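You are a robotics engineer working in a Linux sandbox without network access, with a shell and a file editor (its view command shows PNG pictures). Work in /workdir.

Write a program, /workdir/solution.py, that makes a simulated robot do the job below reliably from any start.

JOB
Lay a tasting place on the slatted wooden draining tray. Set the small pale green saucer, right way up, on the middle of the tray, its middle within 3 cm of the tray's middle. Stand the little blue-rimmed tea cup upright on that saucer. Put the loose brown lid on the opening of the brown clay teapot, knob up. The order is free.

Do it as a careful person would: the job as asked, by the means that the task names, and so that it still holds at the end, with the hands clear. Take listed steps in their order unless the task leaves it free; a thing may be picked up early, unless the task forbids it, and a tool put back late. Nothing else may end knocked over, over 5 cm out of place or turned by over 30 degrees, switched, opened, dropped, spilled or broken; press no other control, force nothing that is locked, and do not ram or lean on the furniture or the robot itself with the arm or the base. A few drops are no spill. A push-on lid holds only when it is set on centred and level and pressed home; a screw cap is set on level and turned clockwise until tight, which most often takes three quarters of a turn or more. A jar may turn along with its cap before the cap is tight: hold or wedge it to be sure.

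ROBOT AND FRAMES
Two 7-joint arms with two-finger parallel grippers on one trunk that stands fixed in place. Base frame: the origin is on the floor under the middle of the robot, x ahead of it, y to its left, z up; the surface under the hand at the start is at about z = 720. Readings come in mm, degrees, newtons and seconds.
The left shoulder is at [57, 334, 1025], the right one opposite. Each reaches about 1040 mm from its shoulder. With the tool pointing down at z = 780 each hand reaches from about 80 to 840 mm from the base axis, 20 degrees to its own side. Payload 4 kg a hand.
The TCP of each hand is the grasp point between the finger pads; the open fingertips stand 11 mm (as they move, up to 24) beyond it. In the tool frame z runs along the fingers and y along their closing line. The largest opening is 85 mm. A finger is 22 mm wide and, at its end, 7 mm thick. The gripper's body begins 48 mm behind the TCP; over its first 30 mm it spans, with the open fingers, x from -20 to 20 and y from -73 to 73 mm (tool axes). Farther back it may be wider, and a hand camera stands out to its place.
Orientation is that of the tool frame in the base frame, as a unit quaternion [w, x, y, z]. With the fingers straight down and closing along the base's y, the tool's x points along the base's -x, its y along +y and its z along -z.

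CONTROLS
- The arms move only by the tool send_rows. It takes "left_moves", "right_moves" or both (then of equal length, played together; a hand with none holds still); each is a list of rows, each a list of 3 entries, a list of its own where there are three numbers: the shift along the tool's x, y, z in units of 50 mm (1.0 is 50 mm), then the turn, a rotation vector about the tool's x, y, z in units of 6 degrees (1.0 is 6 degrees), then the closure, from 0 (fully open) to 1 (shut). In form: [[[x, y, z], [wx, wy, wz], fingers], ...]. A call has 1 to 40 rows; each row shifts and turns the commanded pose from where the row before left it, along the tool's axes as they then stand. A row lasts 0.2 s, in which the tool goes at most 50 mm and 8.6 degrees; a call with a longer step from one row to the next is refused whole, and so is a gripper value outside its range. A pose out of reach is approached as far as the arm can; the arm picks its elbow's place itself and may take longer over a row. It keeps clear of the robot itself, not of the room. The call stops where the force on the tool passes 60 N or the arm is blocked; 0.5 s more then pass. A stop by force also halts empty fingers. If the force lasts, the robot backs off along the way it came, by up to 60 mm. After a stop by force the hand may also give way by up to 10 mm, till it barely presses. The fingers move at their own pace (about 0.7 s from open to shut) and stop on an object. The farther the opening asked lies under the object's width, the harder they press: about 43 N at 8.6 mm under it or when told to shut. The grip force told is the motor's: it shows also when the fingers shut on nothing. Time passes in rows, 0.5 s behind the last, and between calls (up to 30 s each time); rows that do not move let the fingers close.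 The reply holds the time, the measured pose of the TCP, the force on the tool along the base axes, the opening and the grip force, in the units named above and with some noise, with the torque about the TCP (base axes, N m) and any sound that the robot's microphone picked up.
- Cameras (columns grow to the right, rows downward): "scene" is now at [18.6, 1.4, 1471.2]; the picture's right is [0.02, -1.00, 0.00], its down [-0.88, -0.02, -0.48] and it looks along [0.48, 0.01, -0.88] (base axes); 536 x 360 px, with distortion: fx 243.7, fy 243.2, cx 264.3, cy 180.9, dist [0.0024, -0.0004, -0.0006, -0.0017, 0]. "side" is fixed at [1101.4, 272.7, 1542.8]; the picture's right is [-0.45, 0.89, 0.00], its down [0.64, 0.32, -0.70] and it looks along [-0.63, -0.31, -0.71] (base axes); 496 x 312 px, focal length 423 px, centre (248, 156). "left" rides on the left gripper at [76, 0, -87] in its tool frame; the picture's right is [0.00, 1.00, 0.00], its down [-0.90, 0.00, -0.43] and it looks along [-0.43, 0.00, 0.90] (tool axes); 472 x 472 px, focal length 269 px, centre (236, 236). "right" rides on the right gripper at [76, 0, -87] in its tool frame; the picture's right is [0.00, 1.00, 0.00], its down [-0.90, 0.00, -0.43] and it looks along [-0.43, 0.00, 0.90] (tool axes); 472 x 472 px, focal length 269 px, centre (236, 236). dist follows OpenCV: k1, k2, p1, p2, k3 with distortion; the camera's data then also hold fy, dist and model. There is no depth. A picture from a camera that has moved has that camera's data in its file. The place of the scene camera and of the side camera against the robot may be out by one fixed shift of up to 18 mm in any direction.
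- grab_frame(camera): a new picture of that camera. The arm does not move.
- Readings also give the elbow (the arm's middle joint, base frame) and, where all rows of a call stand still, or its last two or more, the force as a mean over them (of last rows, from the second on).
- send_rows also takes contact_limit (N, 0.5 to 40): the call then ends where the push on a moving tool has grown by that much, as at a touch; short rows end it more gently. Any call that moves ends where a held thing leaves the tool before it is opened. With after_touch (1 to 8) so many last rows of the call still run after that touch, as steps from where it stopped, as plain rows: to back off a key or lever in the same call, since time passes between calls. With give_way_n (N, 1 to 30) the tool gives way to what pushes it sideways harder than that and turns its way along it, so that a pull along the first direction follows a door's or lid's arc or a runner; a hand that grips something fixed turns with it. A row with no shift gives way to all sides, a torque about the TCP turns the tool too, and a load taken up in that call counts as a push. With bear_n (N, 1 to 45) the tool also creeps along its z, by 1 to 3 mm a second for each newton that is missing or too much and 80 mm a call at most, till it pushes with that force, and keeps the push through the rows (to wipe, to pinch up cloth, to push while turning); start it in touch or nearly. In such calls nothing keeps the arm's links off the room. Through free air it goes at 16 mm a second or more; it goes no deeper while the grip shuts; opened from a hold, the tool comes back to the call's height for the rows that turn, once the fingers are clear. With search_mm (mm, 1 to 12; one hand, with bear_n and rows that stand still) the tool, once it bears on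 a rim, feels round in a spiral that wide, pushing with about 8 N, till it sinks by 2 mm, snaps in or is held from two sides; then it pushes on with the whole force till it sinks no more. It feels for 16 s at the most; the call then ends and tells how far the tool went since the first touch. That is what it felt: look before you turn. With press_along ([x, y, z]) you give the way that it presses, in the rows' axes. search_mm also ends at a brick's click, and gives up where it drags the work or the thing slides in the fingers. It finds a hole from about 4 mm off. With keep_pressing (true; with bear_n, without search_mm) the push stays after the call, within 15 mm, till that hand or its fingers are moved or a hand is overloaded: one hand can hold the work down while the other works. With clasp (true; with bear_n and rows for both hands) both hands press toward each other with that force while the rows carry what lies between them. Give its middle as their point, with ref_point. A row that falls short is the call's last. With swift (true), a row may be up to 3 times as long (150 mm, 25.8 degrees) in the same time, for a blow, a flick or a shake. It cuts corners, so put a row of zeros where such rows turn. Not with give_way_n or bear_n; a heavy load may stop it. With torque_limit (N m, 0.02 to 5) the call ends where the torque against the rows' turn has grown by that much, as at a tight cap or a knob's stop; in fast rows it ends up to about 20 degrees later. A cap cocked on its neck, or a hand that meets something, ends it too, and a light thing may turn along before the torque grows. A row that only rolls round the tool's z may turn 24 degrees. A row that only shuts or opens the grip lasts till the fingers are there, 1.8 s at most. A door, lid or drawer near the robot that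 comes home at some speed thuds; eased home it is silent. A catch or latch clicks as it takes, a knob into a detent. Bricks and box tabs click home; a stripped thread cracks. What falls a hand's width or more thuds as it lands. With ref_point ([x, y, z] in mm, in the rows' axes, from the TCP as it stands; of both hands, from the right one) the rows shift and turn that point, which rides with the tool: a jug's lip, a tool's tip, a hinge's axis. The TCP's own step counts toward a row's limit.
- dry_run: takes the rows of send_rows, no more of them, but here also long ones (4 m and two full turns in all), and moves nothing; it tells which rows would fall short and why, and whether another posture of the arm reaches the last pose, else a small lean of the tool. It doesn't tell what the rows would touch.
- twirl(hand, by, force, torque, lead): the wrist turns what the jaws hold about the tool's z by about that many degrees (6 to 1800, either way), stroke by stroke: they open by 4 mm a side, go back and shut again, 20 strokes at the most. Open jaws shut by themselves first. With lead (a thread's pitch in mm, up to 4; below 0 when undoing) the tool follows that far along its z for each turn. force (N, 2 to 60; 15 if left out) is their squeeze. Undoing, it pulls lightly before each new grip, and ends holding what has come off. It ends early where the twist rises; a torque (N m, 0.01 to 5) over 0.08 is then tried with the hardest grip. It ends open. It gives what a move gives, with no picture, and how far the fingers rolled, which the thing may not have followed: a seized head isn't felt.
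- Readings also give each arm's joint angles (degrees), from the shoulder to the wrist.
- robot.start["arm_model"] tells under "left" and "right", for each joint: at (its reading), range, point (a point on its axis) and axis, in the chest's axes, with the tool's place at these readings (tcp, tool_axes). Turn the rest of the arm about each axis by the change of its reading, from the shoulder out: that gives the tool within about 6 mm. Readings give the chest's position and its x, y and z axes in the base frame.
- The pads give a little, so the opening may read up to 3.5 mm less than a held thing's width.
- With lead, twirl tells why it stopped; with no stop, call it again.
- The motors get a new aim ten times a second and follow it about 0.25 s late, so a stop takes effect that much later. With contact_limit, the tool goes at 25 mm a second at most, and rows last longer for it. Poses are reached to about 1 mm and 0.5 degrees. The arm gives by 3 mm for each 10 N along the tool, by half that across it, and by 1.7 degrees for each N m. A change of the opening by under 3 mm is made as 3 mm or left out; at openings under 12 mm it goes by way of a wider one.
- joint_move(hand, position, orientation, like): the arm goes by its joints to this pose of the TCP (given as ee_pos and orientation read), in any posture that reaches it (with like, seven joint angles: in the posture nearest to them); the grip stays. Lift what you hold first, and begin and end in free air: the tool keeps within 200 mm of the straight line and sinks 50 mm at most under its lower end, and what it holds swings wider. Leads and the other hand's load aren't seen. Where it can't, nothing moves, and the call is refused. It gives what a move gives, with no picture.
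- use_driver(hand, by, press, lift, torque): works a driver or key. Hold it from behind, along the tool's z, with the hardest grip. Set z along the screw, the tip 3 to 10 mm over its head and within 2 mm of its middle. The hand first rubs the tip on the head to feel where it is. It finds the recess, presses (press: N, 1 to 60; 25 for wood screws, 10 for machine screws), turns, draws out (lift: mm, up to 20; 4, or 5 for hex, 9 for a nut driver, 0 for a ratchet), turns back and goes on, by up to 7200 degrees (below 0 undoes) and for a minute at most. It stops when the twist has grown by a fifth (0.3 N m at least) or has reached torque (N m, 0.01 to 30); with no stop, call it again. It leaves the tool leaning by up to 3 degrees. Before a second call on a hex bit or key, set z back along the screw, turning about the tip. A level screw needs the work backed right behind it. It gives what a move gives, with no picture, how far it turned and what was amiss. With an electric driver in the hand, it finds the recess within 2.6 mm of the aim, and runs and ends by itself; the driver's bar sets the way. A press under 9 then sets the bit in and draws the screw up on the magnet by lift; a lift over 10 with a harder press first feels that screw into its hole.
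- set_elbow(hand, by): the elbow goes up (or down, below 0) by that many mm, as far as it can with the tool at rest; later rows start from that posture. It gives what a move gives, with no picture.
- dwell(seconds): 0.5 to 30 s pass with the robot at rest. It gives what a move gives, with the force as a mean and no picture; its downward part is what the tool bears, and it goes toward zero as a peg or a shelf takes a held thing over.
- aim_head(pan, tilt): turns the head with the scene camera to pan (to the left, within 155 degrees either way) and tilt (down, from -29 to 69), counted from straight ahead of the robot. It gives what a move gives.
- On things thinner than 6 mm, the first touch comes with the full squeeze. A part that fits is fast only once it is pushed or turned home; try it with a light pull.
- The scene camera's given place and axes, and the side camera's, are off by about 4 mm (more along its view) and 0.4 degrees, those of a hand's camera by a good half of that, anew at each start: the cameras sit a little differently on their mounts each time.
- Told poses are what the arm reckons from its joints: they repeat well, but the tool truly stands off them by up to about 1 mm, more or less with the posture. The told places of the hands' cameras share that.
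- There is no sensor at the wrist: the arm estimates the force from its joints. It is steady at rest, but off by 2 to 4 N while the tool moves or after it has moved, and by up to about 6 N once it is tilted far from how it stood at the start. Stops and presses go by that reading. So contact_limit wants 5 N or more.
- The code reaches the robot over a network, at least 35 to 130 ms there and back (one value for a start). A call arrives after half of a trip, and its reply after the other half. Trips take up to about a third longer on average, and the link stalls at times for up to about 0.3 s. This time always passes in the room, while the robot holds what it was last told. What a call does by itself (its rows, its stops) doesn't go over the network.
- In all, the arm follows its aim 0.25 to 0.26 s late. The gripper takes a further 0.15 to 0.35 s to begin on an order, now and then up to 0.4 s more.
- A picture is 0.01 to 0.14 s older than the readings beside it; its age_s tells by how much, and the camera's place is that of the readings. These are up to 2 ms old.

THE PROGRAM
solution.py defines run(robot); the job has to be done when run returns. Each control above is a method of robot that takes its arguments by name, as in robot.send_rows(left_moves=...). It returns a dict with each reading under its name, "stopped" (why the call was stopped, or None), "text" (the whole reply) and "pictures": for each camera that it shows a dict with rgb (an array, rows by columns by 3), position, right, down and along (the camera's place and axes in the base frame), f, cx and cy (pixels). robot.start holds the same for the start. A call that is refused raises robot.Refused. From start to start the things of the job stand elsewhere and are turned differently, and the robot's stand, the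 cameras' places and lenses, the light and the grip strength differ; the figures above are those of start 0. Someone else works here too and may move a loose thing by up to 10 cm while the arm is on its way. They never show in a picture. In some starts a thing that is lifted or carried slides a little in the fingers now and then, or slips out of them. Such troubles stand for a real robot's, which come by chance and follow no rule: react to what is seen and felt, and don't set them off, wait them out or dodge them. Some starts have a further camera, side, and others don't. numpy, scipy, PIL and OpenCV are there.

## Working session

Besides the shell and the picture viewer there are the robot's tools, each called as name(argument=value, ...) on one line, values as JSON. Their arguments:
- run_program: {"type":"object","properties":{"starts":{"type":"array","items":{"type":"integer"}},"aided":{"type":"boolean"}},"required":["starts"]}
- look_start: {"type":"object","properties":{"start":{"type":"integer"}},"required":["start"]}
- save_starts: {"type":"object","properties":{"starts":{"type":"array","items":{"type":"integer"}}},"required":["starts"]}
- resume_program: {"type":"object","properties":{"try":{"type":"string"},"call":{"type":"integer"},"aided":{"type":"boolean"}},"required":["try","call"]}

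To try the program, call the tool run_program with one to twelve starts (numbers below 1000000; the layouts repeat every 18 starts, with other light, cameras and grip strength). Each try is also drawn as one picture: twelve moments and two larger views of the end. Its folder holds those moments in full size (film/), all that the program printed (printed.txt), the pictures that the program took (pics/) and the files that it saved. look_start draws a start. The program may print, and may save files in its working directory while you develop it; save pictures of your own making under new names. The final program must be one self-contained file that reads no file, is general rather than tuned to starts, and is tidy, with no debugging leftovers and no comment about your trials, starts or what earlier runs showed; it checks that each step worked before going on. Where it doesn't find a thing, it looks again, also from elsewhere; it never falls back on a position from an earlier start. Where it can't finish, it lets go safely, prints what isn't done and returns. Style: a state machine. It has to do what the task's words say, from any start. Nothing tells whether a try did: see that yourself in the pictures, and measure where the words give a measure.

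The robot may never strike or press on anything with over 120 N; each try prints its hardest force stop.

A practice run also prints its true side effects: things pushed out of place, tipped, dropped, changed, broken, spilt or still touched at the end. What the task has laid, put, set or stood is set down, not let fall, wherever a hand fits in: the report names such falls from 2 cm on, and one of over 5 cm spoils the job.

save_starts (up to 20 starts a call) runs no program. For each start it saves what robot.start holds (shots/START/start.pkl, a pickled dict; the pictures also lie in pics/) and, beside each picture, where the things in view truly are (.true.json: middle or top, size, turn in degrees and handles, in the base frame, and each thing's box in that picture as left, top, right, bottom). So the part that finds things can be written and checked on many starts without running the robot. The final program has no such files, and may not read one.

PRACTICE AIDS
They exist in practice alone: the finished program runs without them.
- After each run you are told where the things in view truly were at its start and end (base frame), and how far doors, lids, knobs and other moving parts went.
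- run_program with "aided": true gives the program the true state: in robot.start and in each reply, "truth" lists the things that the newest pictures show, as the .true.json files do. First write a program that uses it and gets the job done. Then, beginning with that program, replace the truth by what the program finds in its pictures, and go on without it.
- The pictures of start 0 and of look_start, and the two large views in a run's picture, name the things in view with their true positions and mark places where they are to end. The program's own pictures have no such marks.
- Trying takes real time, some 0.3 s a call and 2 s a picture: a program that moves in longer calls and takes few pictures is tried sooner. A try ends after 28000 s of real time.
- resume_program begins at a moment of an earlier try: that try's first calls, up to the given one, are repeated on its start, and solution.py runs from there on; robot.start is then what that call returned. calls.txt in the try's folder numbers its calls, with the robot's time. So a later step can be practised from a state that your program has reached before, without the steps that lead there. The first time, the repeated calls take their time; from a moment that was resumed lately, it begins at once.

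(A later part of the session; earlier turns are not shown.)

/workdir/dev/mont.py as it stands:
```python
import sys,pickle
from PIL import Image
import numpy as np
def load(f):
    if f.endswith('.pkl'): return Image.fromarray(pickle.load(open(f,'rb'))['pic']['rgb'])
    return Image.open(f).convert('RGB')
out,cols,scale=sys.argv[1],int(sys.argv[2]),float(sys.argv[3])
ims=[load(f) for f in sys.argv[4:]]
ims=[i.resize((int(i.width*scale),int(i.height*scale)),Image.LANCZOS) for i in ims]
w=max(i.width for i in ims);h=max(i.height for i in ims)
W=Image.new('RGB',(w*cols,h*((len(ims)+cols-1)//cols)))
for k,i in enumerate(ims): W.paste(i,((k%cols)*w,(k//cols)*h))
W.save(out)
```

View /workdir/pics/m.png

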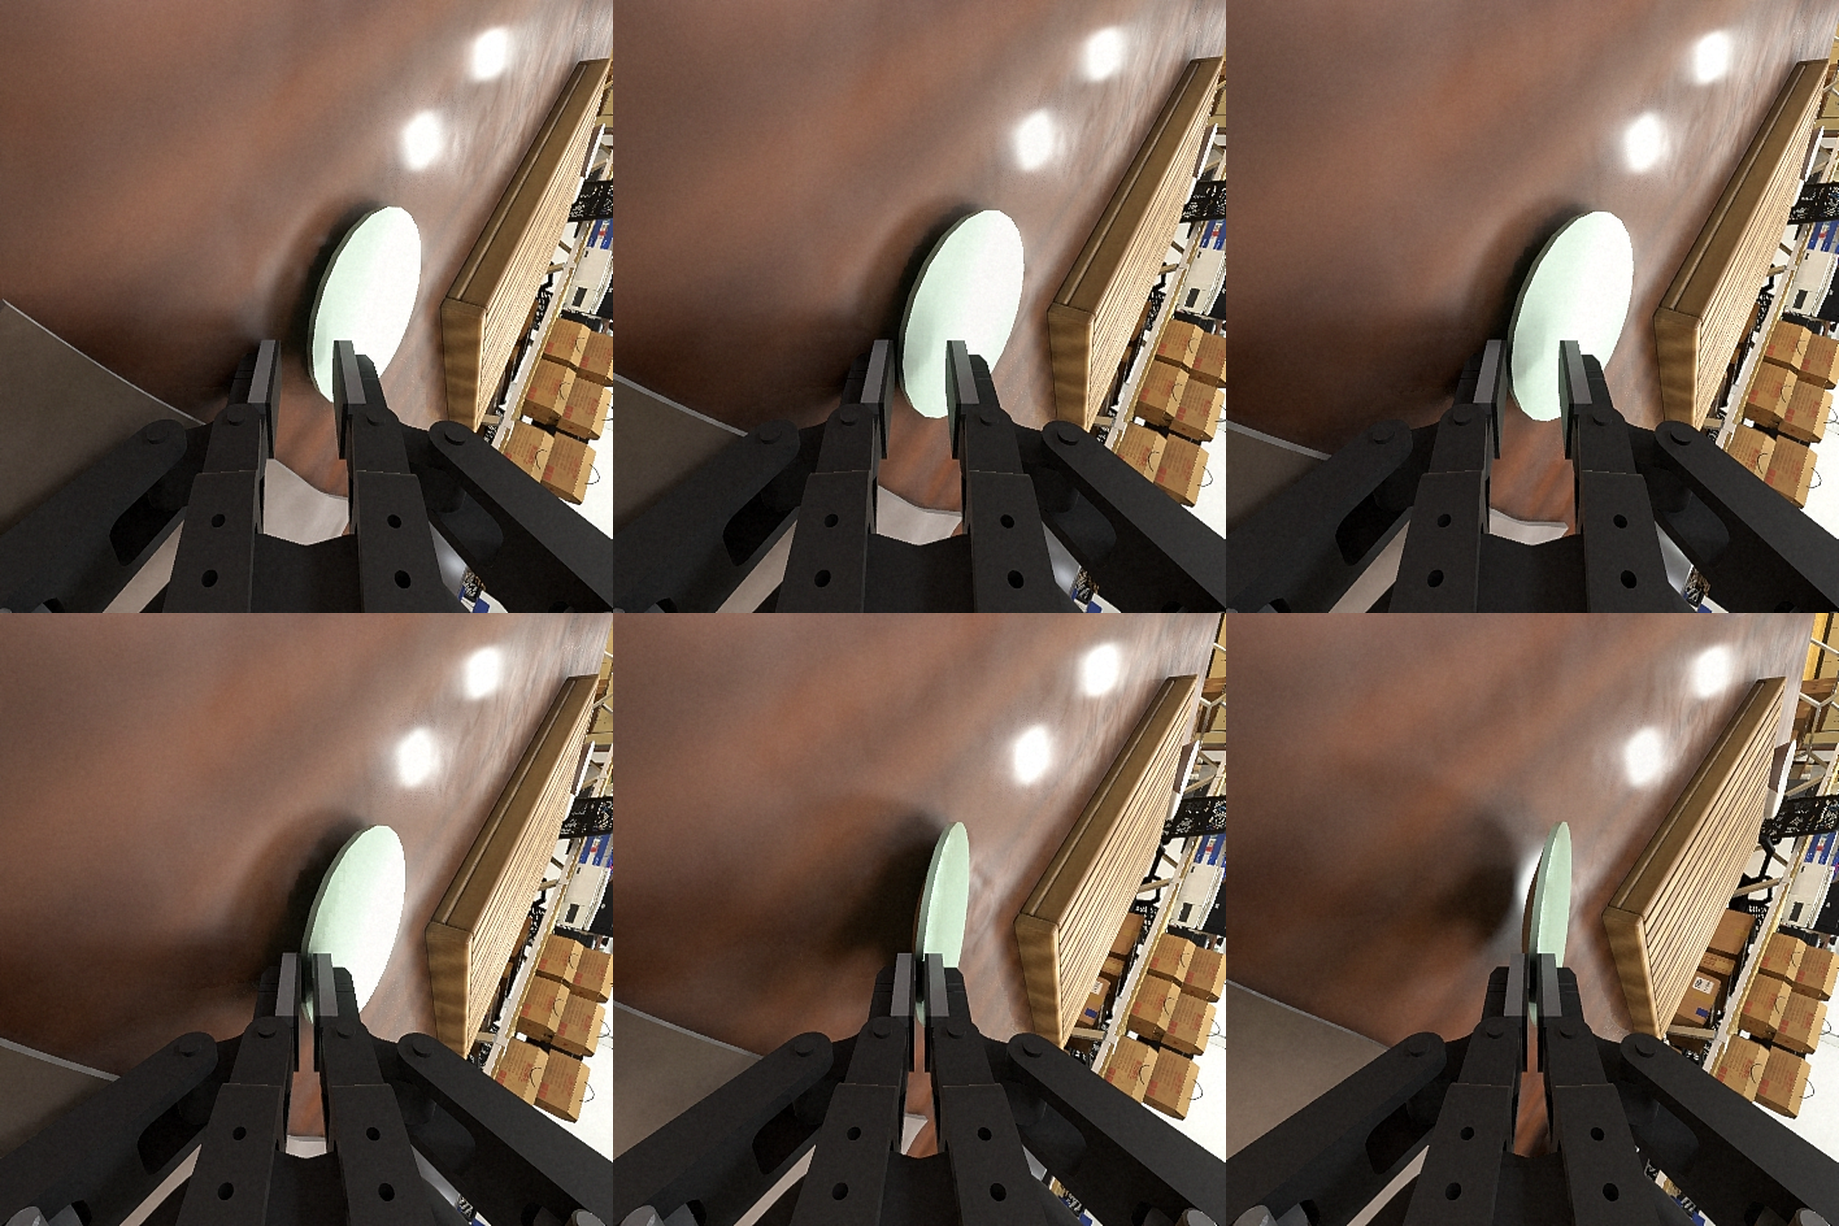

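View /workdir/runs/005_start0/film.png

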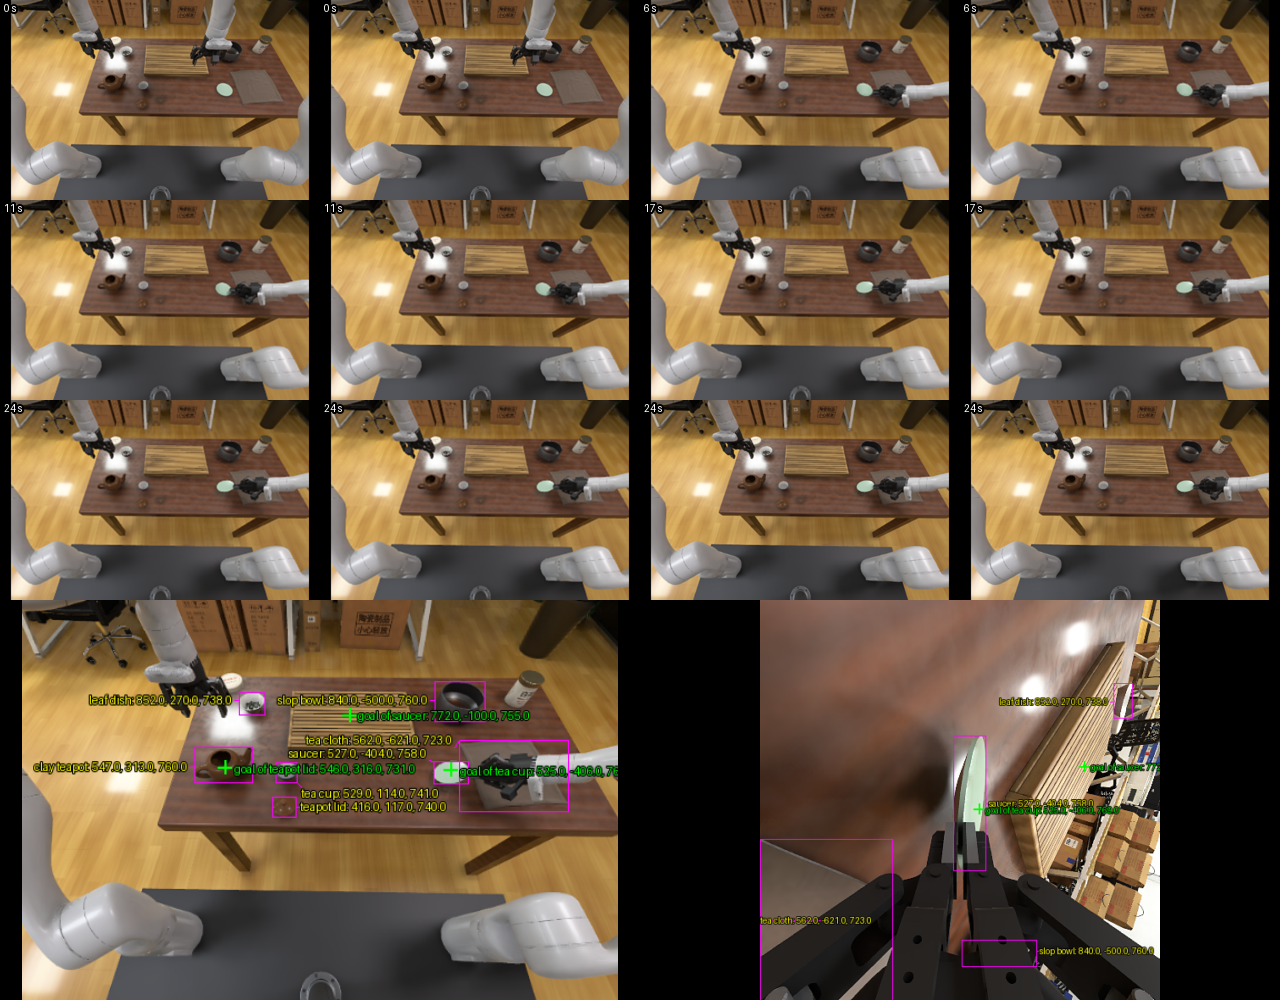

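```bash
cd /workdir; cat > dev/aided.py <<'E'
import numpy as np, pickle, itertools
from scipy.spatial.transform import Rotation

UP = np.array([0.0, 0.0, 1.0])
DOWN = np.diag([-1.0, 1.0, -1.0])
CAMERA = np.array([76.0, 0.0, -87.0])
TABLE = 720.0
def bearing(deg): return np.array([np.cos(np.radians(deg)), np.sin(np.radians(deg)), 0.0])
def heading_of(v): return float(np.degrees(np.arctan2(v[1], v[0])))
def at(xy, z): return np.array([xy[0], xy[1], z], float)
def attitude(yaw, heading=0.0, tilt=0.0):
    swing = Rotation.from_rotvec(np.cross(bearing(heading), UP) * np.radians(tilt))
    return (swing * Rotation.from_euler("z", yaw, degrees=True)).as_matrix() @ DOWN
def leaning(heading, tilt): return attitude(heading + 180, heading, tilt)
def tip_length(w): return np.sqrt(57.5 ** 2 - (w / 2 - 5.5) ** 2) - 33.0

class Hand:
    def __init__(s, job, name):
        s.job, s.name = job, name
        s.side = 1 if name == "left" else -1
        s.shoulder = np.array([57, 334 * s.side, 1025.0])
        s.opening = 85.0
    @property
    def pos(s): return np.array(s.job.now[s.name + "_ee_pos"], float)
    @property
    def rot(s): return Rotation.from_quat(s.job.now[s.name + "_orientation"], scalar_first=True).as_matrix()
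    @property
    def width(s): return s.job.now[s.name + "_width"]
    def split(s, R):
        axis = np.cross(-UP, R[:, 2]); n = np.linalg.norm(axis)
        swing = axis * (np.arctan2(n, -R[2, 2]) / n if n > 1e-9 else 1.0)
        tw = Rotation.from_rotvec(-swing).as_matrix() @ R @ DOWN
        mid = 150 * s.side
        return swing, (heading_of(tw[:, 0]) - mid + 180) % 360 - 180 + mid
    def rows(s, poses, step=40.0, turn=8.0):
        p, R = s.pos, s.rot
        out = []
        for p1, R1 in poses:
            (s0, y0), (s1, y1) = s.split(R), s.split(R1)
            ang = np.hypot(np.degrees(np.linalg.norm(s1 - s0)), y1 - y0)
            n = int(np.ceil(max(np.linalg.norm(p1 - p) / step, 1.05 * ang / turn, 1)))
            d = (p1 - p) / n
            for k in np.arange(1, n + 1) / n:
                Rn = Rotation.from_rotvec(s0 + k * (s1 - s0)).as_matrix() @ attitude(y0 + k * (y1 - y0))
                out.append([(R.T @ d / 50).tolist(), (Rotation.from_matrix(R.T @ Rn).as_rotvec(degrees=True) / 6).tolist(), 1 - s.opening / 85])
                R = Rn
            p = p1
        return out
    def go(s, *poses, step=40.0, turn=8.0, **k):
        rows = s.rows(poses, step, turn)
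        while rows:
            s.job.now = s.job.robot.send_rows(**{s.name + "_moves": rows[:40]}, **k); rows = rows[40:]
            if s.job.now["stopped"]: break
        r = s.job.now; err = np.linalg.norm(s.pos - poses[-1][0])
        print('  go', s.name, r['t'], s.pos, 'err %.1f' % err, 'F', r[s.name + '_ft_force'], 'w', s.width, (r['stopped'] or '')[:150], r['text'].split('\n')[-1][:200] if (err > 4 and not r['stopped']) or 'head pan' not in r['text'].split('\n')[-1] and not r['stopped'] else '', [v for k,v in r.items() if 'sound' in k or 'heard' in k])
        return not r["stopped"] and err < 4
    def grip(s, opening):
        s.opening = opening
        s.job.now = s.job.robot.send_rows(**{s.name + "_moves": [[[0, 0, 0], [0, 0, 0], 1 - opening / 85]] * 2})
        print('  grip', s.name, s.width, s.job.now[s.name + '_grip_force'])
    def strain(s, p, R):
        d = np.linalg.norm(p - 309.5 * R[:, 2] - s.shoulder)
        return max(0, 400 - d) / 110 + max(0, d - 660) / 55
    def can(s, *poses):
        rows = s.rows(poses, 150, 30)
        r = s.job.robot.dry_run(**{s.name + "_moves": rows[:40]})
        ok = 'fall short' not in r['text']
        if not ok: print('  dry', r['text'][:200])
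        return ok

class Job:
    def __init__(s, robot):
        s.robot, s.now = robot, robot.start
        s.L, s.R = Hand(s, "left"), Hand(s, "right")
        s.T = {t['name']: t for t in robot.start['truth']}
        s.n = 0
    def pic(s, cam, tag):
        r = s.robot.grab_frame(camera=cam)
        for t in r['truth']: s.T[t['name']] = t
        s.n += 1
        pickle.dump({'pic': r['pictures'][cam], 'truth': dict(s.T), 'seen':[t['name'] for t in r['truth']], 'cam': cam, 'read': {k: v for k, v in s.now.items() if k not in ('pictures', 'truth', 'arm_model')}}, open('%02d_%s.pkl' % (s.n, tag), 'wb'))
        print(tag, [(n, s.T[n]['centre'], s.T[n].get('tilt')) for n in ('saucer', 'tea cup', 'teapot lid', 'clay teapot') if n in [t['name'] for t in r['truth']]])
    def xy(s, n): return at(s.T[n]['centre'], 0)
    def pot(s):
        t = s.T['clay teapot']; return s.xy('clay teapot') + 3.3 * bearing(t['yaw'])
    def both(s, a, b):
        ra, rb = s.L.rows(a), s.R.rows(b); n = max(len(ra), len(rb))
        for r in (ra, rb): r += [[[0, 0, 0], [0, 0, 0], r[-1][2]]] * (n - len(r))
        for i in range(0, n, 40): s.now = s.robot.send_rows(left_moves=ra[i:i + 40], right_moves=rb[i:i + 40])
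        print('both', s.L.pos, s.R.pos, s.now['stopped'])
    def park_pose(s, h): return at([420, 470 * h.side], 1040), leaning(0, 15)
    def park(s, h): h.go((at(h.pos, max(h.pos[2], 880)), h.rot), s.park_pose(h))
    def view(s, target, height, R, ahead=0.0):
        ray = R @ np.array([-0.43, 0, 0.903]) + ahead * (R @ np.array([0.903, 0, 0.43]))
        return target - ray * height / -ray[2] - R @ CAMERA, R
    def run(s):
        R = leaning(0, 25)
        s.both([(at([370, 250], 1030), R)], [(at([370, -250], 1030), R)])
        s.pic('left', 'survey'); s.pic('right', 'survey')
        s.both([s.park_pose(s.L)], [s.park_pose(s.R)])
        s.robot.aim_head(pan=0, tilt=52); s.pic('scene', 'scene')
        for f in (s.lid, s.saucer, s.cup):
            for k in range(3):
                if f(): break
        s.pic('scene', 'end')
    def tray_look(s, tag):
        t = s.xy('slatted tea tray')
        s.R.go((at(t - [165, 0, 0], 1020), leaning(0, 25))); s.pic('right', tag)
    def lid(s):
        h = s.L; n = 'teapot lid'
        hd = heading_of(s.xy(n) - h.shoulder); R = leaning(hd, 0)
        h.opening = 85
        h.go((at(s.xy(n), 900), R)); s.pic(h.name, 'lidfar')
        h.go((at(s.xy(n), 830), R)); s.pic(h.name, 'lidnear')
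        h.opening = 45
        h.go((at(s.xy(n), 800), R)); s.pic(h.name, 'lidnear2')
        z = TABLE + 26 + tip_length(18)
        h.go((at(s.xy(n), z), R), step=5, contact_limit=10); s.pic(h.name, 'lidpre')
        h.grip(0); s.pic(h.name, 'lidgrip')
        if h.width < 10: h.grip(60); h.go((at(h.pos, 880), R)); return False
        ok = h.go((at(h.pos, z + 55), R), step=10); s.pic(h.name, 'lidlift')
        if h.width < 10: h.grip(60); h.go((at(h.pos, 880), R)); s.pic(h.name, 'lidlost'); return False
        R2 = leaning(heading_of(s.pot() - h.shoulder), 0)
        d = s.pot() - at(h.pos, 0); L = np.linalg.norm(d)
        way = [(at(h.pos + d * max(0, L - 170) / L, z + 55), R), (at(h.pos + d * max(0, L - 140) / L, z + 105), R)]
        u = bearing(heading_of(s.pot() - h.shoulder))
        h.go(*way, (at(s.pot() - 55 * u, z + 115), R2), step=25); s.pic(h.name, 'potlook')
        if h.width < 10: h.grip(60); h.go((at(h.pos, 900), R)); s.pic(h.name, 'lidlost'); return False
        h.go((at(s.pot(), z + 90), R2), step=15); s.pic(h.name, 'potover')
        off = at(h.pos - s.xy(n), 0); print('lid offset', off)
        h.go((at(s.pot() + off, z + 85), R2)); s.pic(h.name, 'potover2')
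        h.go((at(s.pot() + off, z + 60), R2), step=2, contact_limit=6); print('lid dz', h.pos[2] - z); s.pic(h.name, 'lidset')
        h.grip(45); h.opening = 85
        h.go((at(h.pos, 910), R2), step=20); s.pic(h.name, 'liddone')
        s.park(h)
        return True
    def saucer(s):
        h = s.R; n = 'saucer'
        s.tray_look('tray')
        tray = s.xy('slatted tea tray')
        h.opening = 85
        hd = heading_of(s.xy(n) - h.shoulder)
        h.go((at(s.xy(n), 900), leaning(hd, 0))); s.pic(h.name, 'saucerfar')
        def scoop(c, hd, roll, r, z, floor=TABLE):
            R = attitude(hd + roll, hd, 50)
            low = -np.sign(R[2, 1])
            return at(c - r * bearing(hd), floor + z) - R @ np.array([0, low * 17, tip_length(20)]), R
        c = s.xy(n); cands = []
        for hd in range(-60, 121, 15):
            for roll in (-90, 90):
                p, R = scoop(c, hd, roll, 65, 0)
                q = s.xy('tea cup'); clear = min(np.linalg.norm((p + R @ v - q)[:2]) for v in ([0, 0, 20], [0, 0, -20], [0, 0, -60], [76, 0, -87]))
                cands.append((h.strain(p, R) + max(0, 110 - clear) / 30 + abs(hd - 20) / 150 + (0.1 if roll > 0 else 0), hd, roll))
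        hd2 = heading_of(tray - h.shoulder)
        for cost, hd, roll in sorted(cands):
            if h.can(scoop(c, hd, roll, 65, 60), scoop(c, hd, roll, 65, 0), scoop(c, hd, roll, 45, 90), scoop(tray, hd2, roll, 45, 90), scoop(tray, hd2, roll, 45, 35)): break
        print('saucer approach', cost, hd, roll)
        h.opening = 20
        h.go(scoop(c, hd, roll, 75, 70)); s.pic(h.name, 'saucernear'); c = s.xy(n)
        h.go(scoop(c, hd, roll, 62, 10), step=20); s.pic(h.name, 'saucernear2')
        h.go(scoop(c, hd, roll, 62, -8), step=2, contact_limit=6)
        dz = h.pos[2] - scoop(c, hd, roll, 62, 0)[0][2]; print('touch', dz)
        h.go(scoop(c, hd, roll, 62, dz + 1), scoop(c, hd, roll, 44, dz + 1), step=3); s.pic(h.name, 'saucerpre')
        h.grip(0); p0 = h.pos; R = h.rot
        if h.width < 2: h.grip(20); h.go((at(h.pos, 880), R)); return False
        h.go((p0 + 85 * UP, R), step=10); s.pic(h.name, 'saucerlift')
        if h.width < 2: h.grip(20); h.go((at(h.pos, 880), R)); s.pic(h.name, 'saucerlost'); return False
        h.go(scoop(tray, hd2, roll, 55, 85), step=20, turn=5); s.pic(h.name, 'saucerover')
        if h.width < 2: h.grip(20); h.go((at(h.pos, 880), R)); s.pic(h.name, 'saucerlost'); return False
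        h.go(scoop(tray, hd2, roll, 55, 35 + dz + 1.5), step=4, contact_limit=10); s.pic(h.name, 'saucerdown')
        h.grip(20); s.pic(h.name, 'saucerfree')
        h.go(scoop(tray, hd2, roll, 70, 35 + dz + 2.5), scoop(tray, hd2, roll, 90, 100), step=8)
        h.opening = 85
        s.tray_look('saucerdone')
        return True
    def cup(s):
        n = 'tea cup'; c = s.xy(n); g = s.xy('saucer'); cands = []
        for h in (s.L, s.R):
            hd2 = heading_of(g - h.shoulder)
            for tilt in (15, 25, 35):
                for hd in range(-90, 91, 15):
                    R, R2 = leaning(hd, tilt), leaning(hd2, tilt)
                    cost = h.strain(at(c, 760), R) + h.strain(at(g, 840), R2) + abs(tilt - 25) / 50 + abs(hd) / 200
                    cands.append((cost, h.name, tilt, hd, hd2))
        for cost, name, tilt, hd, hd2 in sorted(cands):
            h = s.L if name == 'left' else s.R; R, R2 = leaning(hd, tilt), leaning(hd2, tilt)
            s.park(s.R if h is s.L else s.L)
            if h.can((at(c, 860), R), (at(c, 758), R), (at(c, 820), R), (at(g, 830), R2), (at(g, 795), R2)): break
        print('cup approach', cost, name, tilt, hd)
        h.opening = 85
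        h.go((at(c - 40 * bearing(hd), 900), R)); s.pic(h.name, 'cupfar'); c = s.xy(n)
        h.go((at(c - 30 * bearing(hd), 820), R)); s.pic(h.name, 'cupnear'); c = s.xy(n)
        h.go((at(c, 790), R), (at(c, 760), R), step=5, contact_limit=10); s.pic(h.name, 'cuppre')
        h.grip(0); s.pic(h.name, 'cupgrip')
        if h.width < 50: h.grip(85); h.go((at(h.pos, 880), R)); return False
        h.go((at(c, 820), R), step=10); s.pic(h.name, 'cuplift')
        if h.width < 50: h.grip(85); h.go((at(h.pos, 880), R)); s.pic(h.name, 'cuplost'); return False
        h.go((at(g - 70 * bearing(hd2), 828), R2), step=25); s.pic(h.name, 'cupover'); g = s.xy('saucer')
        if h.width < 50: h.grip(85); h.go((at(h.pos, 880), R)); s.pic(h.name, 'cuplost'); return False
        h.go((at(g, 820), R2), step=15); s.pic(h.name, 'cupover2')
        h.go((at(g, 785), R2), step=2, contact_limit=6); print('cup dz', h.pos[2] - 760); s.pic(h.name, 'cupset')
        h.grip(85)
        h.go((at(g - 25 * bearing(hd2), 890), R2), step=20); s.pic(h.name, 'cupdone')
        s.park(h)
        return True
def run(robot):
    np.set_printoptions(precision=1, suppress=True)
    Job(robot).run()
E
cp dev/aided.py solution.py
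```

```text
(no output)
```

run_program(starts=[0], aided=true)

```text
start 0: the program ran to its end; ended at 99 s after 77 calls; force stops 0; side effects: none; picture: runs/006_start0/film.png
truly, at the start (base frame, mm): saucer middle [523.0, -409.0, 726.0], turned 74.0 degrees; slatted tea tray top top [772.0, -100.0, 755.0], turned -90.0 degrees; tea cup middle [529.0, 114.0, 741.0], turned 127.0 degrees; teapot lid middle [416.0, 117.0, 740.0], turned -5.0 degrees; clay teapot middle [547.0, 313.0, 760.0], turned 115.0 degrees; slatted tea tray middle [772.0, -100.0, 737.0], turned -90.0 degrees; leaf dish middle [852.0, 270.0, 738.0], turned -90.0 degrees
truly, at the end (base frame, mm): saucer middle [773.0, -100.0, 761.0], turned 46.0 degrees; slatted tea tray top top [772.0, -100.0, 755.0], turned -90.0 degrees; tea cup middle [771.0, -103.0, 788.0], turned 144.0 degrees; teapot lid middle [546.0, 316.0, 809.0], turned 15.0 degrees; clay teapot middle [547.0, 313.0, 760.0], turned 115.0 degrees; tea cloth middle [562.0, -621.0, 723.0], its own corners [[414.0, -500.0, 723.0], [438.0, -759.0, 724.0], [700.0, -738.0, 724.0], [676.0, -480.0, 726.0]], 100% lying open
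cup', [529.0, 114.0, 741.0], 0), ('teapot lid', [546.0, 316.0, 809.0], 0), ('clay teapot', [547.0, 313.0, 760.0], 0)]
  go right 76.5 [498.6 113.9 821.2] err 1.3 F [1.4, 0.9, 1.6] w 84.6   []
cupnear [('saucer', [772.0, -100.0, 761.0], 0), ('tea cup', [529.0, 114.0, 741.0], 0), ('teapot lid', [546.0, 316.0, 809.0], 0), ('clay teapot', [547.0, 313.0, 760.0], 0)]
  go right 80.2 [529.1 113.6 759.6] err 0.6 F [1.0, 0.0, 2.9] w 84.6   []
cuppre [('saucer', [772.0, -100.0, 761.0], 0), ('tea cup', [529.0, 114.0, 741.0], 0), ('teapot lid', [546.0, 316.0, 809.0], 0), ('clay teapot', [547.0, 313.0, 760.0], 0)]
  grip right 64.7 42.3
cupgrip [('saucer', [772.0, -100.0, 761.0], 0), ('tea cup', [529.0, 113.0, 741.0], 0), ('teapot lid', [546.0, 316.0, 809.0], 0), ('clay teapot', [547.0, 313.0, 760.0], 0)]
  go right 84.4 [529.1 114.1 819.8] err 0.2 F [0.4, -0.4, 0.1] w 64.7   []
cuplift [('saucer', [772.0, -100.0, 761.0], 0), ('tea cup', [529.0, 113.0, 801.0], 1), ('teapot lid', [546.0, 316.0, 809.0], 0), ('clay teapot', [547.0, 313.0, 760.0], 0)]
  go right 87.5 [ 705.4 -120.1  827.7] err 1.7 F [1.0, 0.4, -0.9] w 64.7   []
cupover [('saucer', [772.0, -100.0, 761.0], 0), ('tea cup', [705.0, -123.0, 809.0], 1), ('teapot lid', [546.0, 316.0, 809.0], 0), ('clay teapot', [547.0, 313.0, 760.0], 0)]
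  go right 89.3 [ 772.2 -101.2  819.3] err 1.4 F [-0.6, 0.4, 0.7] w 64.7   []
cupover2 [('saucer', [772.0, -100.0, 761.0], 0), ('tea cup', [772.0, -103.0, 801.0], 1), ('teapot lid', [546.0, 316.0, 809.0], 0), ('clay teapot', [547.0, 313.0, 760.0], 0)]
  go right 92.2 [ 772.5 -100.   806.8] err 21.8 F [1.6, 1.5, 2.7] w 64.7 stopped in row 11 (right hand): the force on the tool changed by as much as was asked; the commanded pose now lies on the row's line, as far along as   []
cup dz 46.799999999999955
cupset [('saucer', [773.0, -100.0, 761.0], 0), ('tea cup', [772.0, -102.0, 788.0], 0), ('teapot lid', [546.0, 316.0, 809.0], 0), ('clay teapot', [547.0, 313.0, 760.0], 0)]
  grip right 85.0 0.0
  go right 95.4 [ 748.3 -108.   890.2] err 0.3 F [1.2, 1.9, 0.9] w 85.0   []
cupdone [('saucer', [773.0, -100.0, 761.0], 0), ('tea cup', [771.0, -103.0, 788.0], 0), ('teapot lid', [546.0, 316.0, 809.0], 0), ('clay teapot', [547.0, 313.0, 760.0], 0)]
  go right 99.1 [ 420.1 -468.  1042.4] err 3.1 F [1.3, -0.5, -0.9] w 85.0   []
end [('saucer', [773.0, -100.0, 761.0], 0), ('tea cup', [771.0, -103.0, 788.0], 0), ('teapot lid', [546.0, 316.0, 809.0], 0), ('clay teapot', [547.0, 313.0, 760.0], 0)]
```

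```bash
cd /workdir/runs/006_start0; sed -e "s/, ('clay teapot.*//" printed.txt | cut -c1-220 | head -62; python3 ../../dev/mont.py ../../pics/m.png 5 0.8 01* 02* 03* 04* 05* 07* 08* 10* 11* 14* 15* 16* 17* 19* 23* 25* 26* 29* 32* 35*
```

```text
both [ 370.8  250.1 1030.3] [ 369.9 -249.9 1029.7] None
survey [('saucer', [523.0, -409.0, 726.0], 0), ('tea cup', [529.0, 114.0, 741.0], 0), ('teapot lid', [416.0, 117.0, 740.0], 0)
survey [('saucer', [523.0, -409.0, 726.0], 0), ('tea cup', [529.0, 114.0, 741.0], 0), ('teapot lid', [416.0, 117.0, 740.0], 0)
both [ 419.4  469.3 1039.9] [ 421.  -470.3 1039.1] None
scene [('saucer', [523.0, -409.0, 726.0], 0), ('tea cup', [529.0, 114.0, 741.0], 0), ('teapot lid', [416.0, 117.0, 740.0], 0)
  go left 12.9 [415.3 118.8 898.9] err 2.2 F [-0.6, -0.1, 1.1] w 85.0   []
lidfar [('saucer', [523.0, -409.0, 726.0], 0), ('tea cup', [529.0, 114.0, 741.0], 0), ('teapot lid', [416.0, 117.0, 740.0], 0)
  go left 14.2 [415.2 116.8 830. ] err 0.8 F [1.8, 0.3, 0.1] w 85.0   []
lidnear [('saucer', [523.0, -409.0, 726.0], 0), ('tea cup', [529.0, 114.0, 741.0], 0), ('teapot lid', [416.0, 117.0, 740.0], 0)
  go left 15.6 [416.4 117.1 800. ] err 0.4 F [0.9, 0.9, 0.2] w 45.2   []
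lidnear2 [('saucer', [523.0, -409.0, 726.0], 0), ('tea cup', [529.0, 114.0, 741.0], 0), ('teapot lid', [416.0, 117.0, 740.0], 0)
  go left 17.5 [415.7 116.2 770.6] err 0.9 F [2.6, 1.3, -0.6] w 45.2   []
lidpre [('saucer', [523.0, -409.0, 726.0], 0), ('tea cup', [529.0, 114.0, 741.0], 0), ('teapot lid', [416.0, 117.0, 740.0], 0)
  grip left 19.5 42.4
lidgrip [('saucer', [523.0, -409.0, 726.0], 0), ('tea cup', [529.0, 114.0, 741.0], 0), ('teapot lid', [416.0, 116.0, 740.0], 0)
  go left 21.9 [415.5 115.6 824.8] err 0.9 F [0.7, -0.2, -1.4] w 19.9   []
lidlift [('saucer', [523.0, -409.0, 726.0], 0), ('tea cup', [529.0, 114.0, 741.0], 0), ('teapot lid', [415.0, 115.0, 791.0], 2)
  go left 24.9 [491.7 317.8 886.5] err 1.5 F [0.8, 0.3, -1.4] w 19.5   []
potlook [('saucer', [523.0, -409.0, 726.0], 0), ('tea cup', [529.0, 114.0, 741.0], 0), ('teapot lid', [491.0, 318.0, 853.0], 1)
  go left 26.5 [545.6 316.3 860.2] err 0.4 F [0.6, 1.2, -0.4] w 19.5   []
potover [('saucer', [523.0, -409.0, 726.0], 0), ('tea cup', [529.0, 114.0, 741.0], 0), ('teapot lid', [545.0, 316.0, 827.0], 1)
lid offset [0.6 0.3 0. ]
  go left 27.4 [545.9 316.5 855.2] err 0.4 F [1.4, -0.3, 0.8] w 19.5   []
potover2 [('saucer', [523.0, -409.0, 726.0], 0), ('tea cup', [529.0, 114.0, 741.0], 0), ('teapot lid', [545.0, 316.0, 822.0], 1)
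  go left 30.3 [546.5 316.2 842.3] err 11.9 F [0.5, -0.2, -0.7] w 19.5 stopped in row 11 (left hand): the force on the tool changed by as much as was asked; the commanded pose now lies on the row's line, as far along as 
lid dz 71.90662059087299
lidset [('saucer', [523.0, -409.0, 726.0], 0), ('tea cup', [529.0, 114.0, 741.0], 0), ('teapot lid', [546.0, 316.0, 809.0], 0)
  grip left 45.2 0.1
  go left 33.4 [546.3 316.1 910.5] err 0.6 F [-0.3, -0.2, -0.1] w 85.0   []
liddone [('saucer', [523.0, -409.0, 726.0], 0), ('tea cup', [529.0, 114.0, 741.0], 0), ('teapot lid', [546.0, 316.0, 809.0], 0)
  go left 35.5 [ 420.2  469.7 1040.5] err 0.6 F [0.9, 1.6, 1.7] w 85.0   []
  go right 38.4 [ 607.4  -99.7 1020.5] err 0.7 F [0.5, 0.5, 1.5] w 85.0   []
tray [('saucer', [523.0, -409.0, 726.0], 0), ('tea cup', [529.0, 114.0, 741.0], 0), ('teapot lid', [546.0, 316.0, 809.0], 0)
  go right 40.9 [ 525.2 -408.9  898.2] err 2.8 F [0.5, 0.3, 0.5] w 85.0   []
saucerfar [('saucer', [523.0, -409.0, 726.0], 0), ('tea cup', [529.0, 114.0, 741.0], 0), ('teapot lid', [546.0, 316.0, 809.0], 0)
saucer approach 0.2419777595901385 45 -90
  go right 45.7 [ 465.2 -468.5  819.4] err 1.4 F [2.1, 4.9, 0.6] w 19.9   []
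saucernear [('saucer', [523.0, -409.0, 726.0], 0), ('tea cup', [529.0, 114.0, 741.0], 0), ('teapot lid', [546.0, 316.0, 809.0], 0)
  go right 47.3 [ 473.1 -458.   758.4] err 0.7 F [1.8, 2.8, 1.8] w 19.9   []
saucernear2 [('saucer', [523.0, -409.0, 726.0], 0), ('tea cup', [529.0, 114.0, 741.0], 0), ('teapot lid', [546.0, 316.0, 809.0], 0)
  go right 49.6 [ 473.6 -458.   746.7] err 6.1 F [1.0, 1.3, 3.2] w 19.5 stopped in row 8 (right hand): the force on the tool changed by as much as was asked; the commanded pose now lies on the row's line, as far along as
touch -1.957691613517909
  go right 51.6 [ 487.  -446.   747.6] err 0.7 F [1.4, 2.2, 2.0] w 19.9   []
saucerpre [('saucer', [527.0, -405.0, 726.0], 0), ('tea cup', [529.0, 114.0, 741.0], 0), ('teapot lid', [546.0, 316.0, 809.0], 0)
  grip right 5.5 40.2
  go right 55.7 [ 486.5 -444.8  832.2] err 2.0 F [1.3, 0.8, -0.4] w 3.9   []
saucerlift [('saucer', [526.0, -405.0, 794.0], 27), ('tea cup', [529.0, 114.0, 741.0], 0), ('teapot lid', [546.0, 316.0, 809.0], 0)
  go right 60.4 [ 712.3 -119.5  834.6] err 0.9 F [1.1, 1.9, 0.9] w 3.9   []
saucerover [('saucer', [765.0, -102.0, 795.0], 31), ('tea cup', [529.0, 114.0, 741.0], 0), ('teapot lid', [546.0, 316.0, 809.0], 0)
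  go right 63.7 [ 711.5 -119.3  784.2] err 1.4 F [0.9, 2.0, 5.1] w 4.3   []
saucerdown [('saucer', [773.0, -100.0, 763.0], 6), ('tea cup', [529.0, 114.0, 741.0], 0), ('teapot lid', [546.0, 316.0, 809.0], 0)
  grip right 19.9 0.1
saucerfree [('saucer', [772.0, -100.0, 761.0], 0), ('tea cup', [529.0, 114.0, 741.0], 0), ('teapot lid', [546.0, 316.0, 809.0], 0)
  go right 68.2 [ 678.  -130.7  848.4] err 1.2 F [2.7, 1.7, 0.0] w 19.9   []
  go right 72.1 [ 607.8 -100.  1020.2] err 0.8 F [1.2, 0.1, 1.0] w 84.6   []
saucerdone [('saucer', [772.0, -100.0, 761.0], 0), ('tea cup', [529.0, 114.0, 741.0], 0), ('teapot lid', [546.0, 316.0, 809.0], 0)
  go left 73.3 [ 420.1  470.2 1039.9] err 0.2 F [0.5, 0.1, 0.7] w 85.0   []
cup approach 0.0 right 25 0
  go right 75.4 [490.  114.6 899.2] err 1.4 F [2.9, 2.4, 2.1] w 84.6   []
cupfar [('saucer', [772.0, -100.0, 761.0], 0), ('tea cup', [529.0, 114.0, 741.0], 0), ('teapot lid', [546.0, 316.0, 809.0], 0)
  go right 76.5 [498.6 113.9 821.2] err 1.3 F [1.4, 0.9, 1.6] w 84.6   []
cupnear [('saucer', [772.0, -100.0, 761.0], 0), ('tea cup', [529.0, 114.0, 741.0], 0), ('teapot lid', [546.0, 316.0, 809.0], 0)Traceback (most recent call last):
  File "/workdir/runs/006_start0/../../dev/mont.py", line 8, in <module>
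    ims=[load(f) for f in sys.argv[4:]]
         ~~~~^^^
  File "/workdir/runs/006_start0/../../dev/mont.py", line 6, in load
    return Image.open(f).convert('RGB')
           ~~~~~~~~~~^^^
    fp = builtins.open(filename, "rb")
FileNotFoundError: [Errno 2] No such file or directory: '35*'
```

View /workdir/pics/m.png

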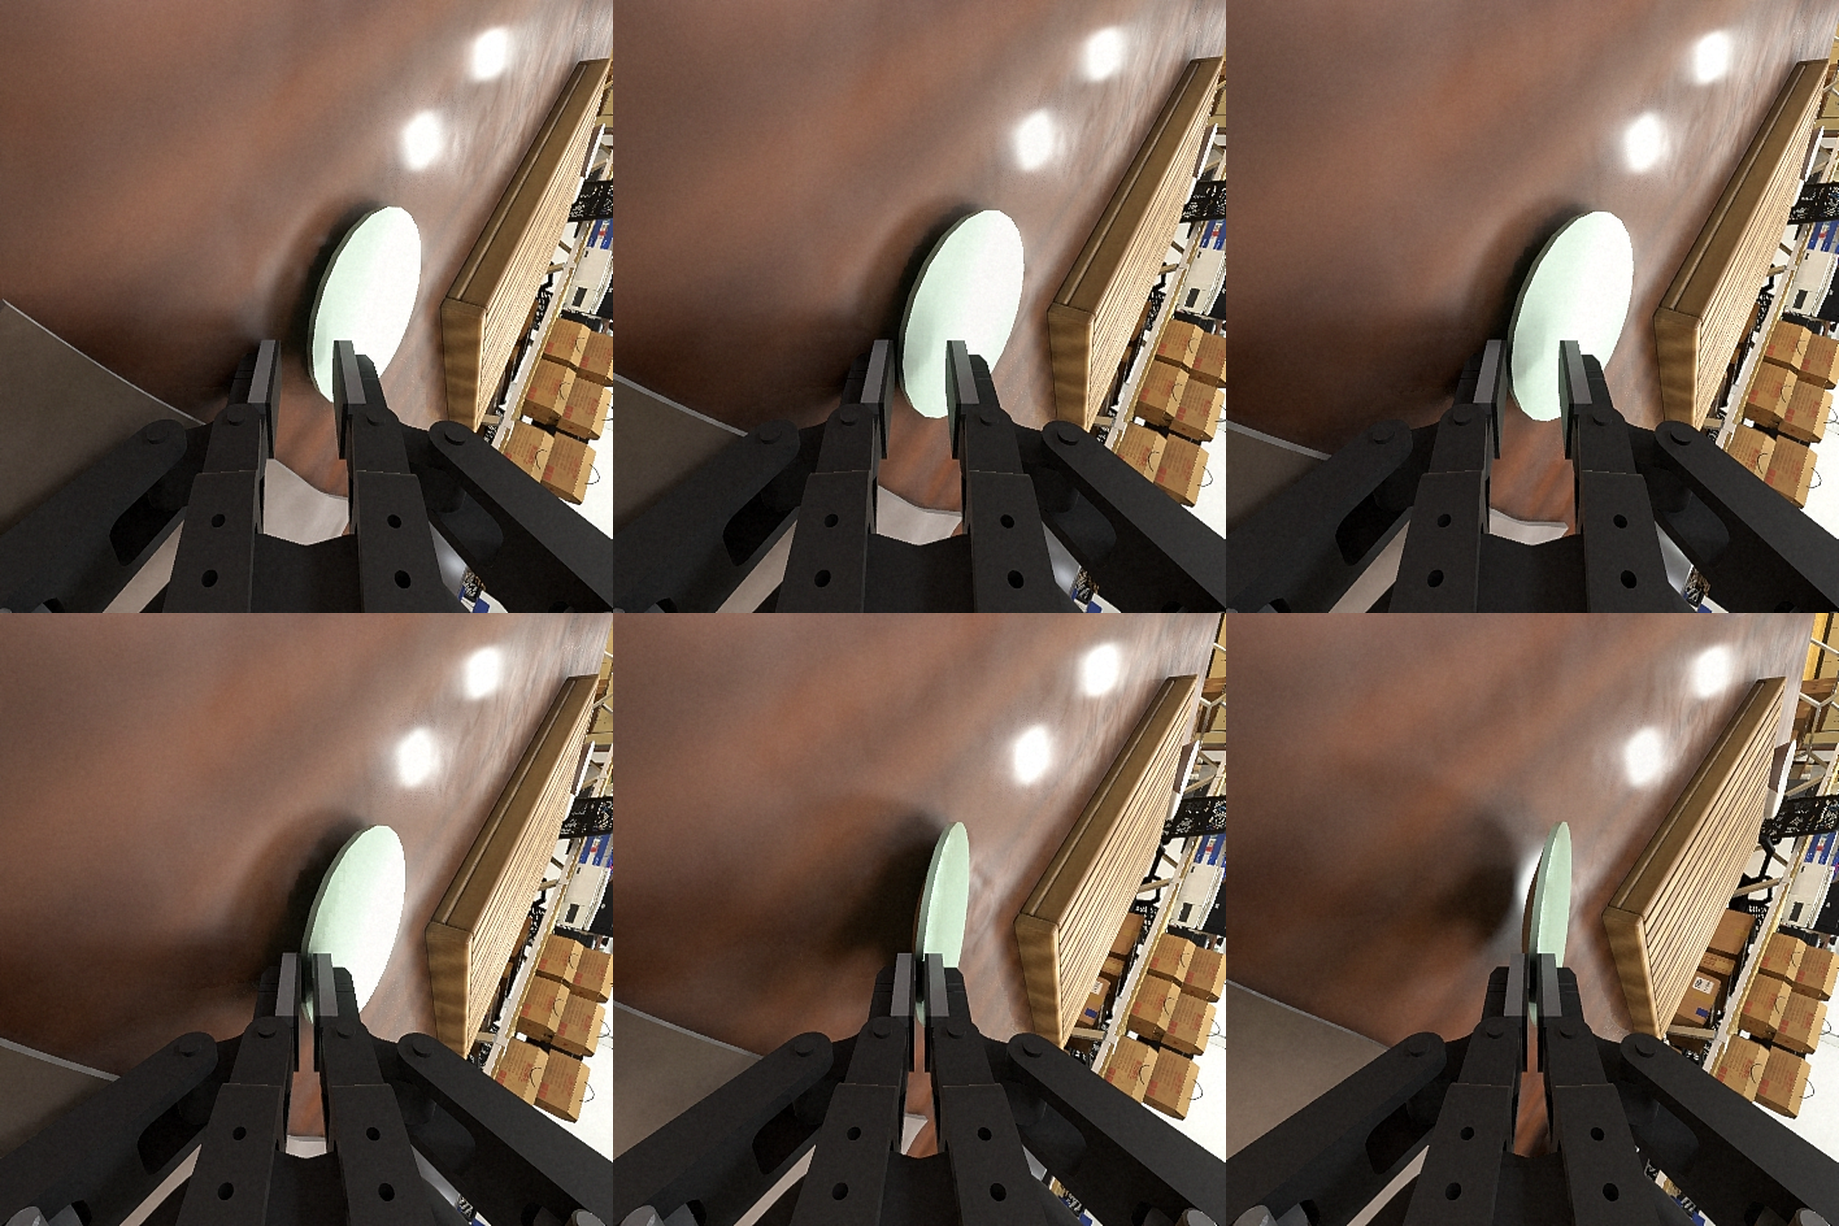

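```bash
cd /workdir/runs/006_start0; ls *.pkl | tr '\n' ' '; python3 ../../dev/mont.py ../../pics/m.png 5 0.8 01* 02* 03* 04* 05* 07* 09* 10* 11* 14* 15* 16* 17* 19* 24* 25* 26* 30* 31* 33*
```

```text
01_survey.pkl 02_survey.pkl 03_scene.pkl 04_lidfar.pkl 05_lidnear.pkl 06_lidnear2.pkl 07_lidpre.pkl 08_lidgrip.pkl 09_lidlift.pkl 10_potlook.pkl 11_potover.pkl 12_potover2.pkl 13_lidset.pkl 14_liddone.pkl 15_tray.pkl 16_saucerfar.pkl 17_saucernear.pkl 18_saucernear2.pkl 19_saucerpre.pkl 20_saucerlift.pkl 21_saucerover.pkl 22_saucerdown.pkl 23_saucerfree.pkl 24_saucerdone.pkl 25_cupfar.pkl 26_cupnear.pkl 27_cuppre.pkl 28_cupgrip.pkl 29_cuplift.pkl 30_cupover.pkl 31_cupover2.pkl 32_cupset.pkl 33_cupdone.pkl 34_end.pkl 
```

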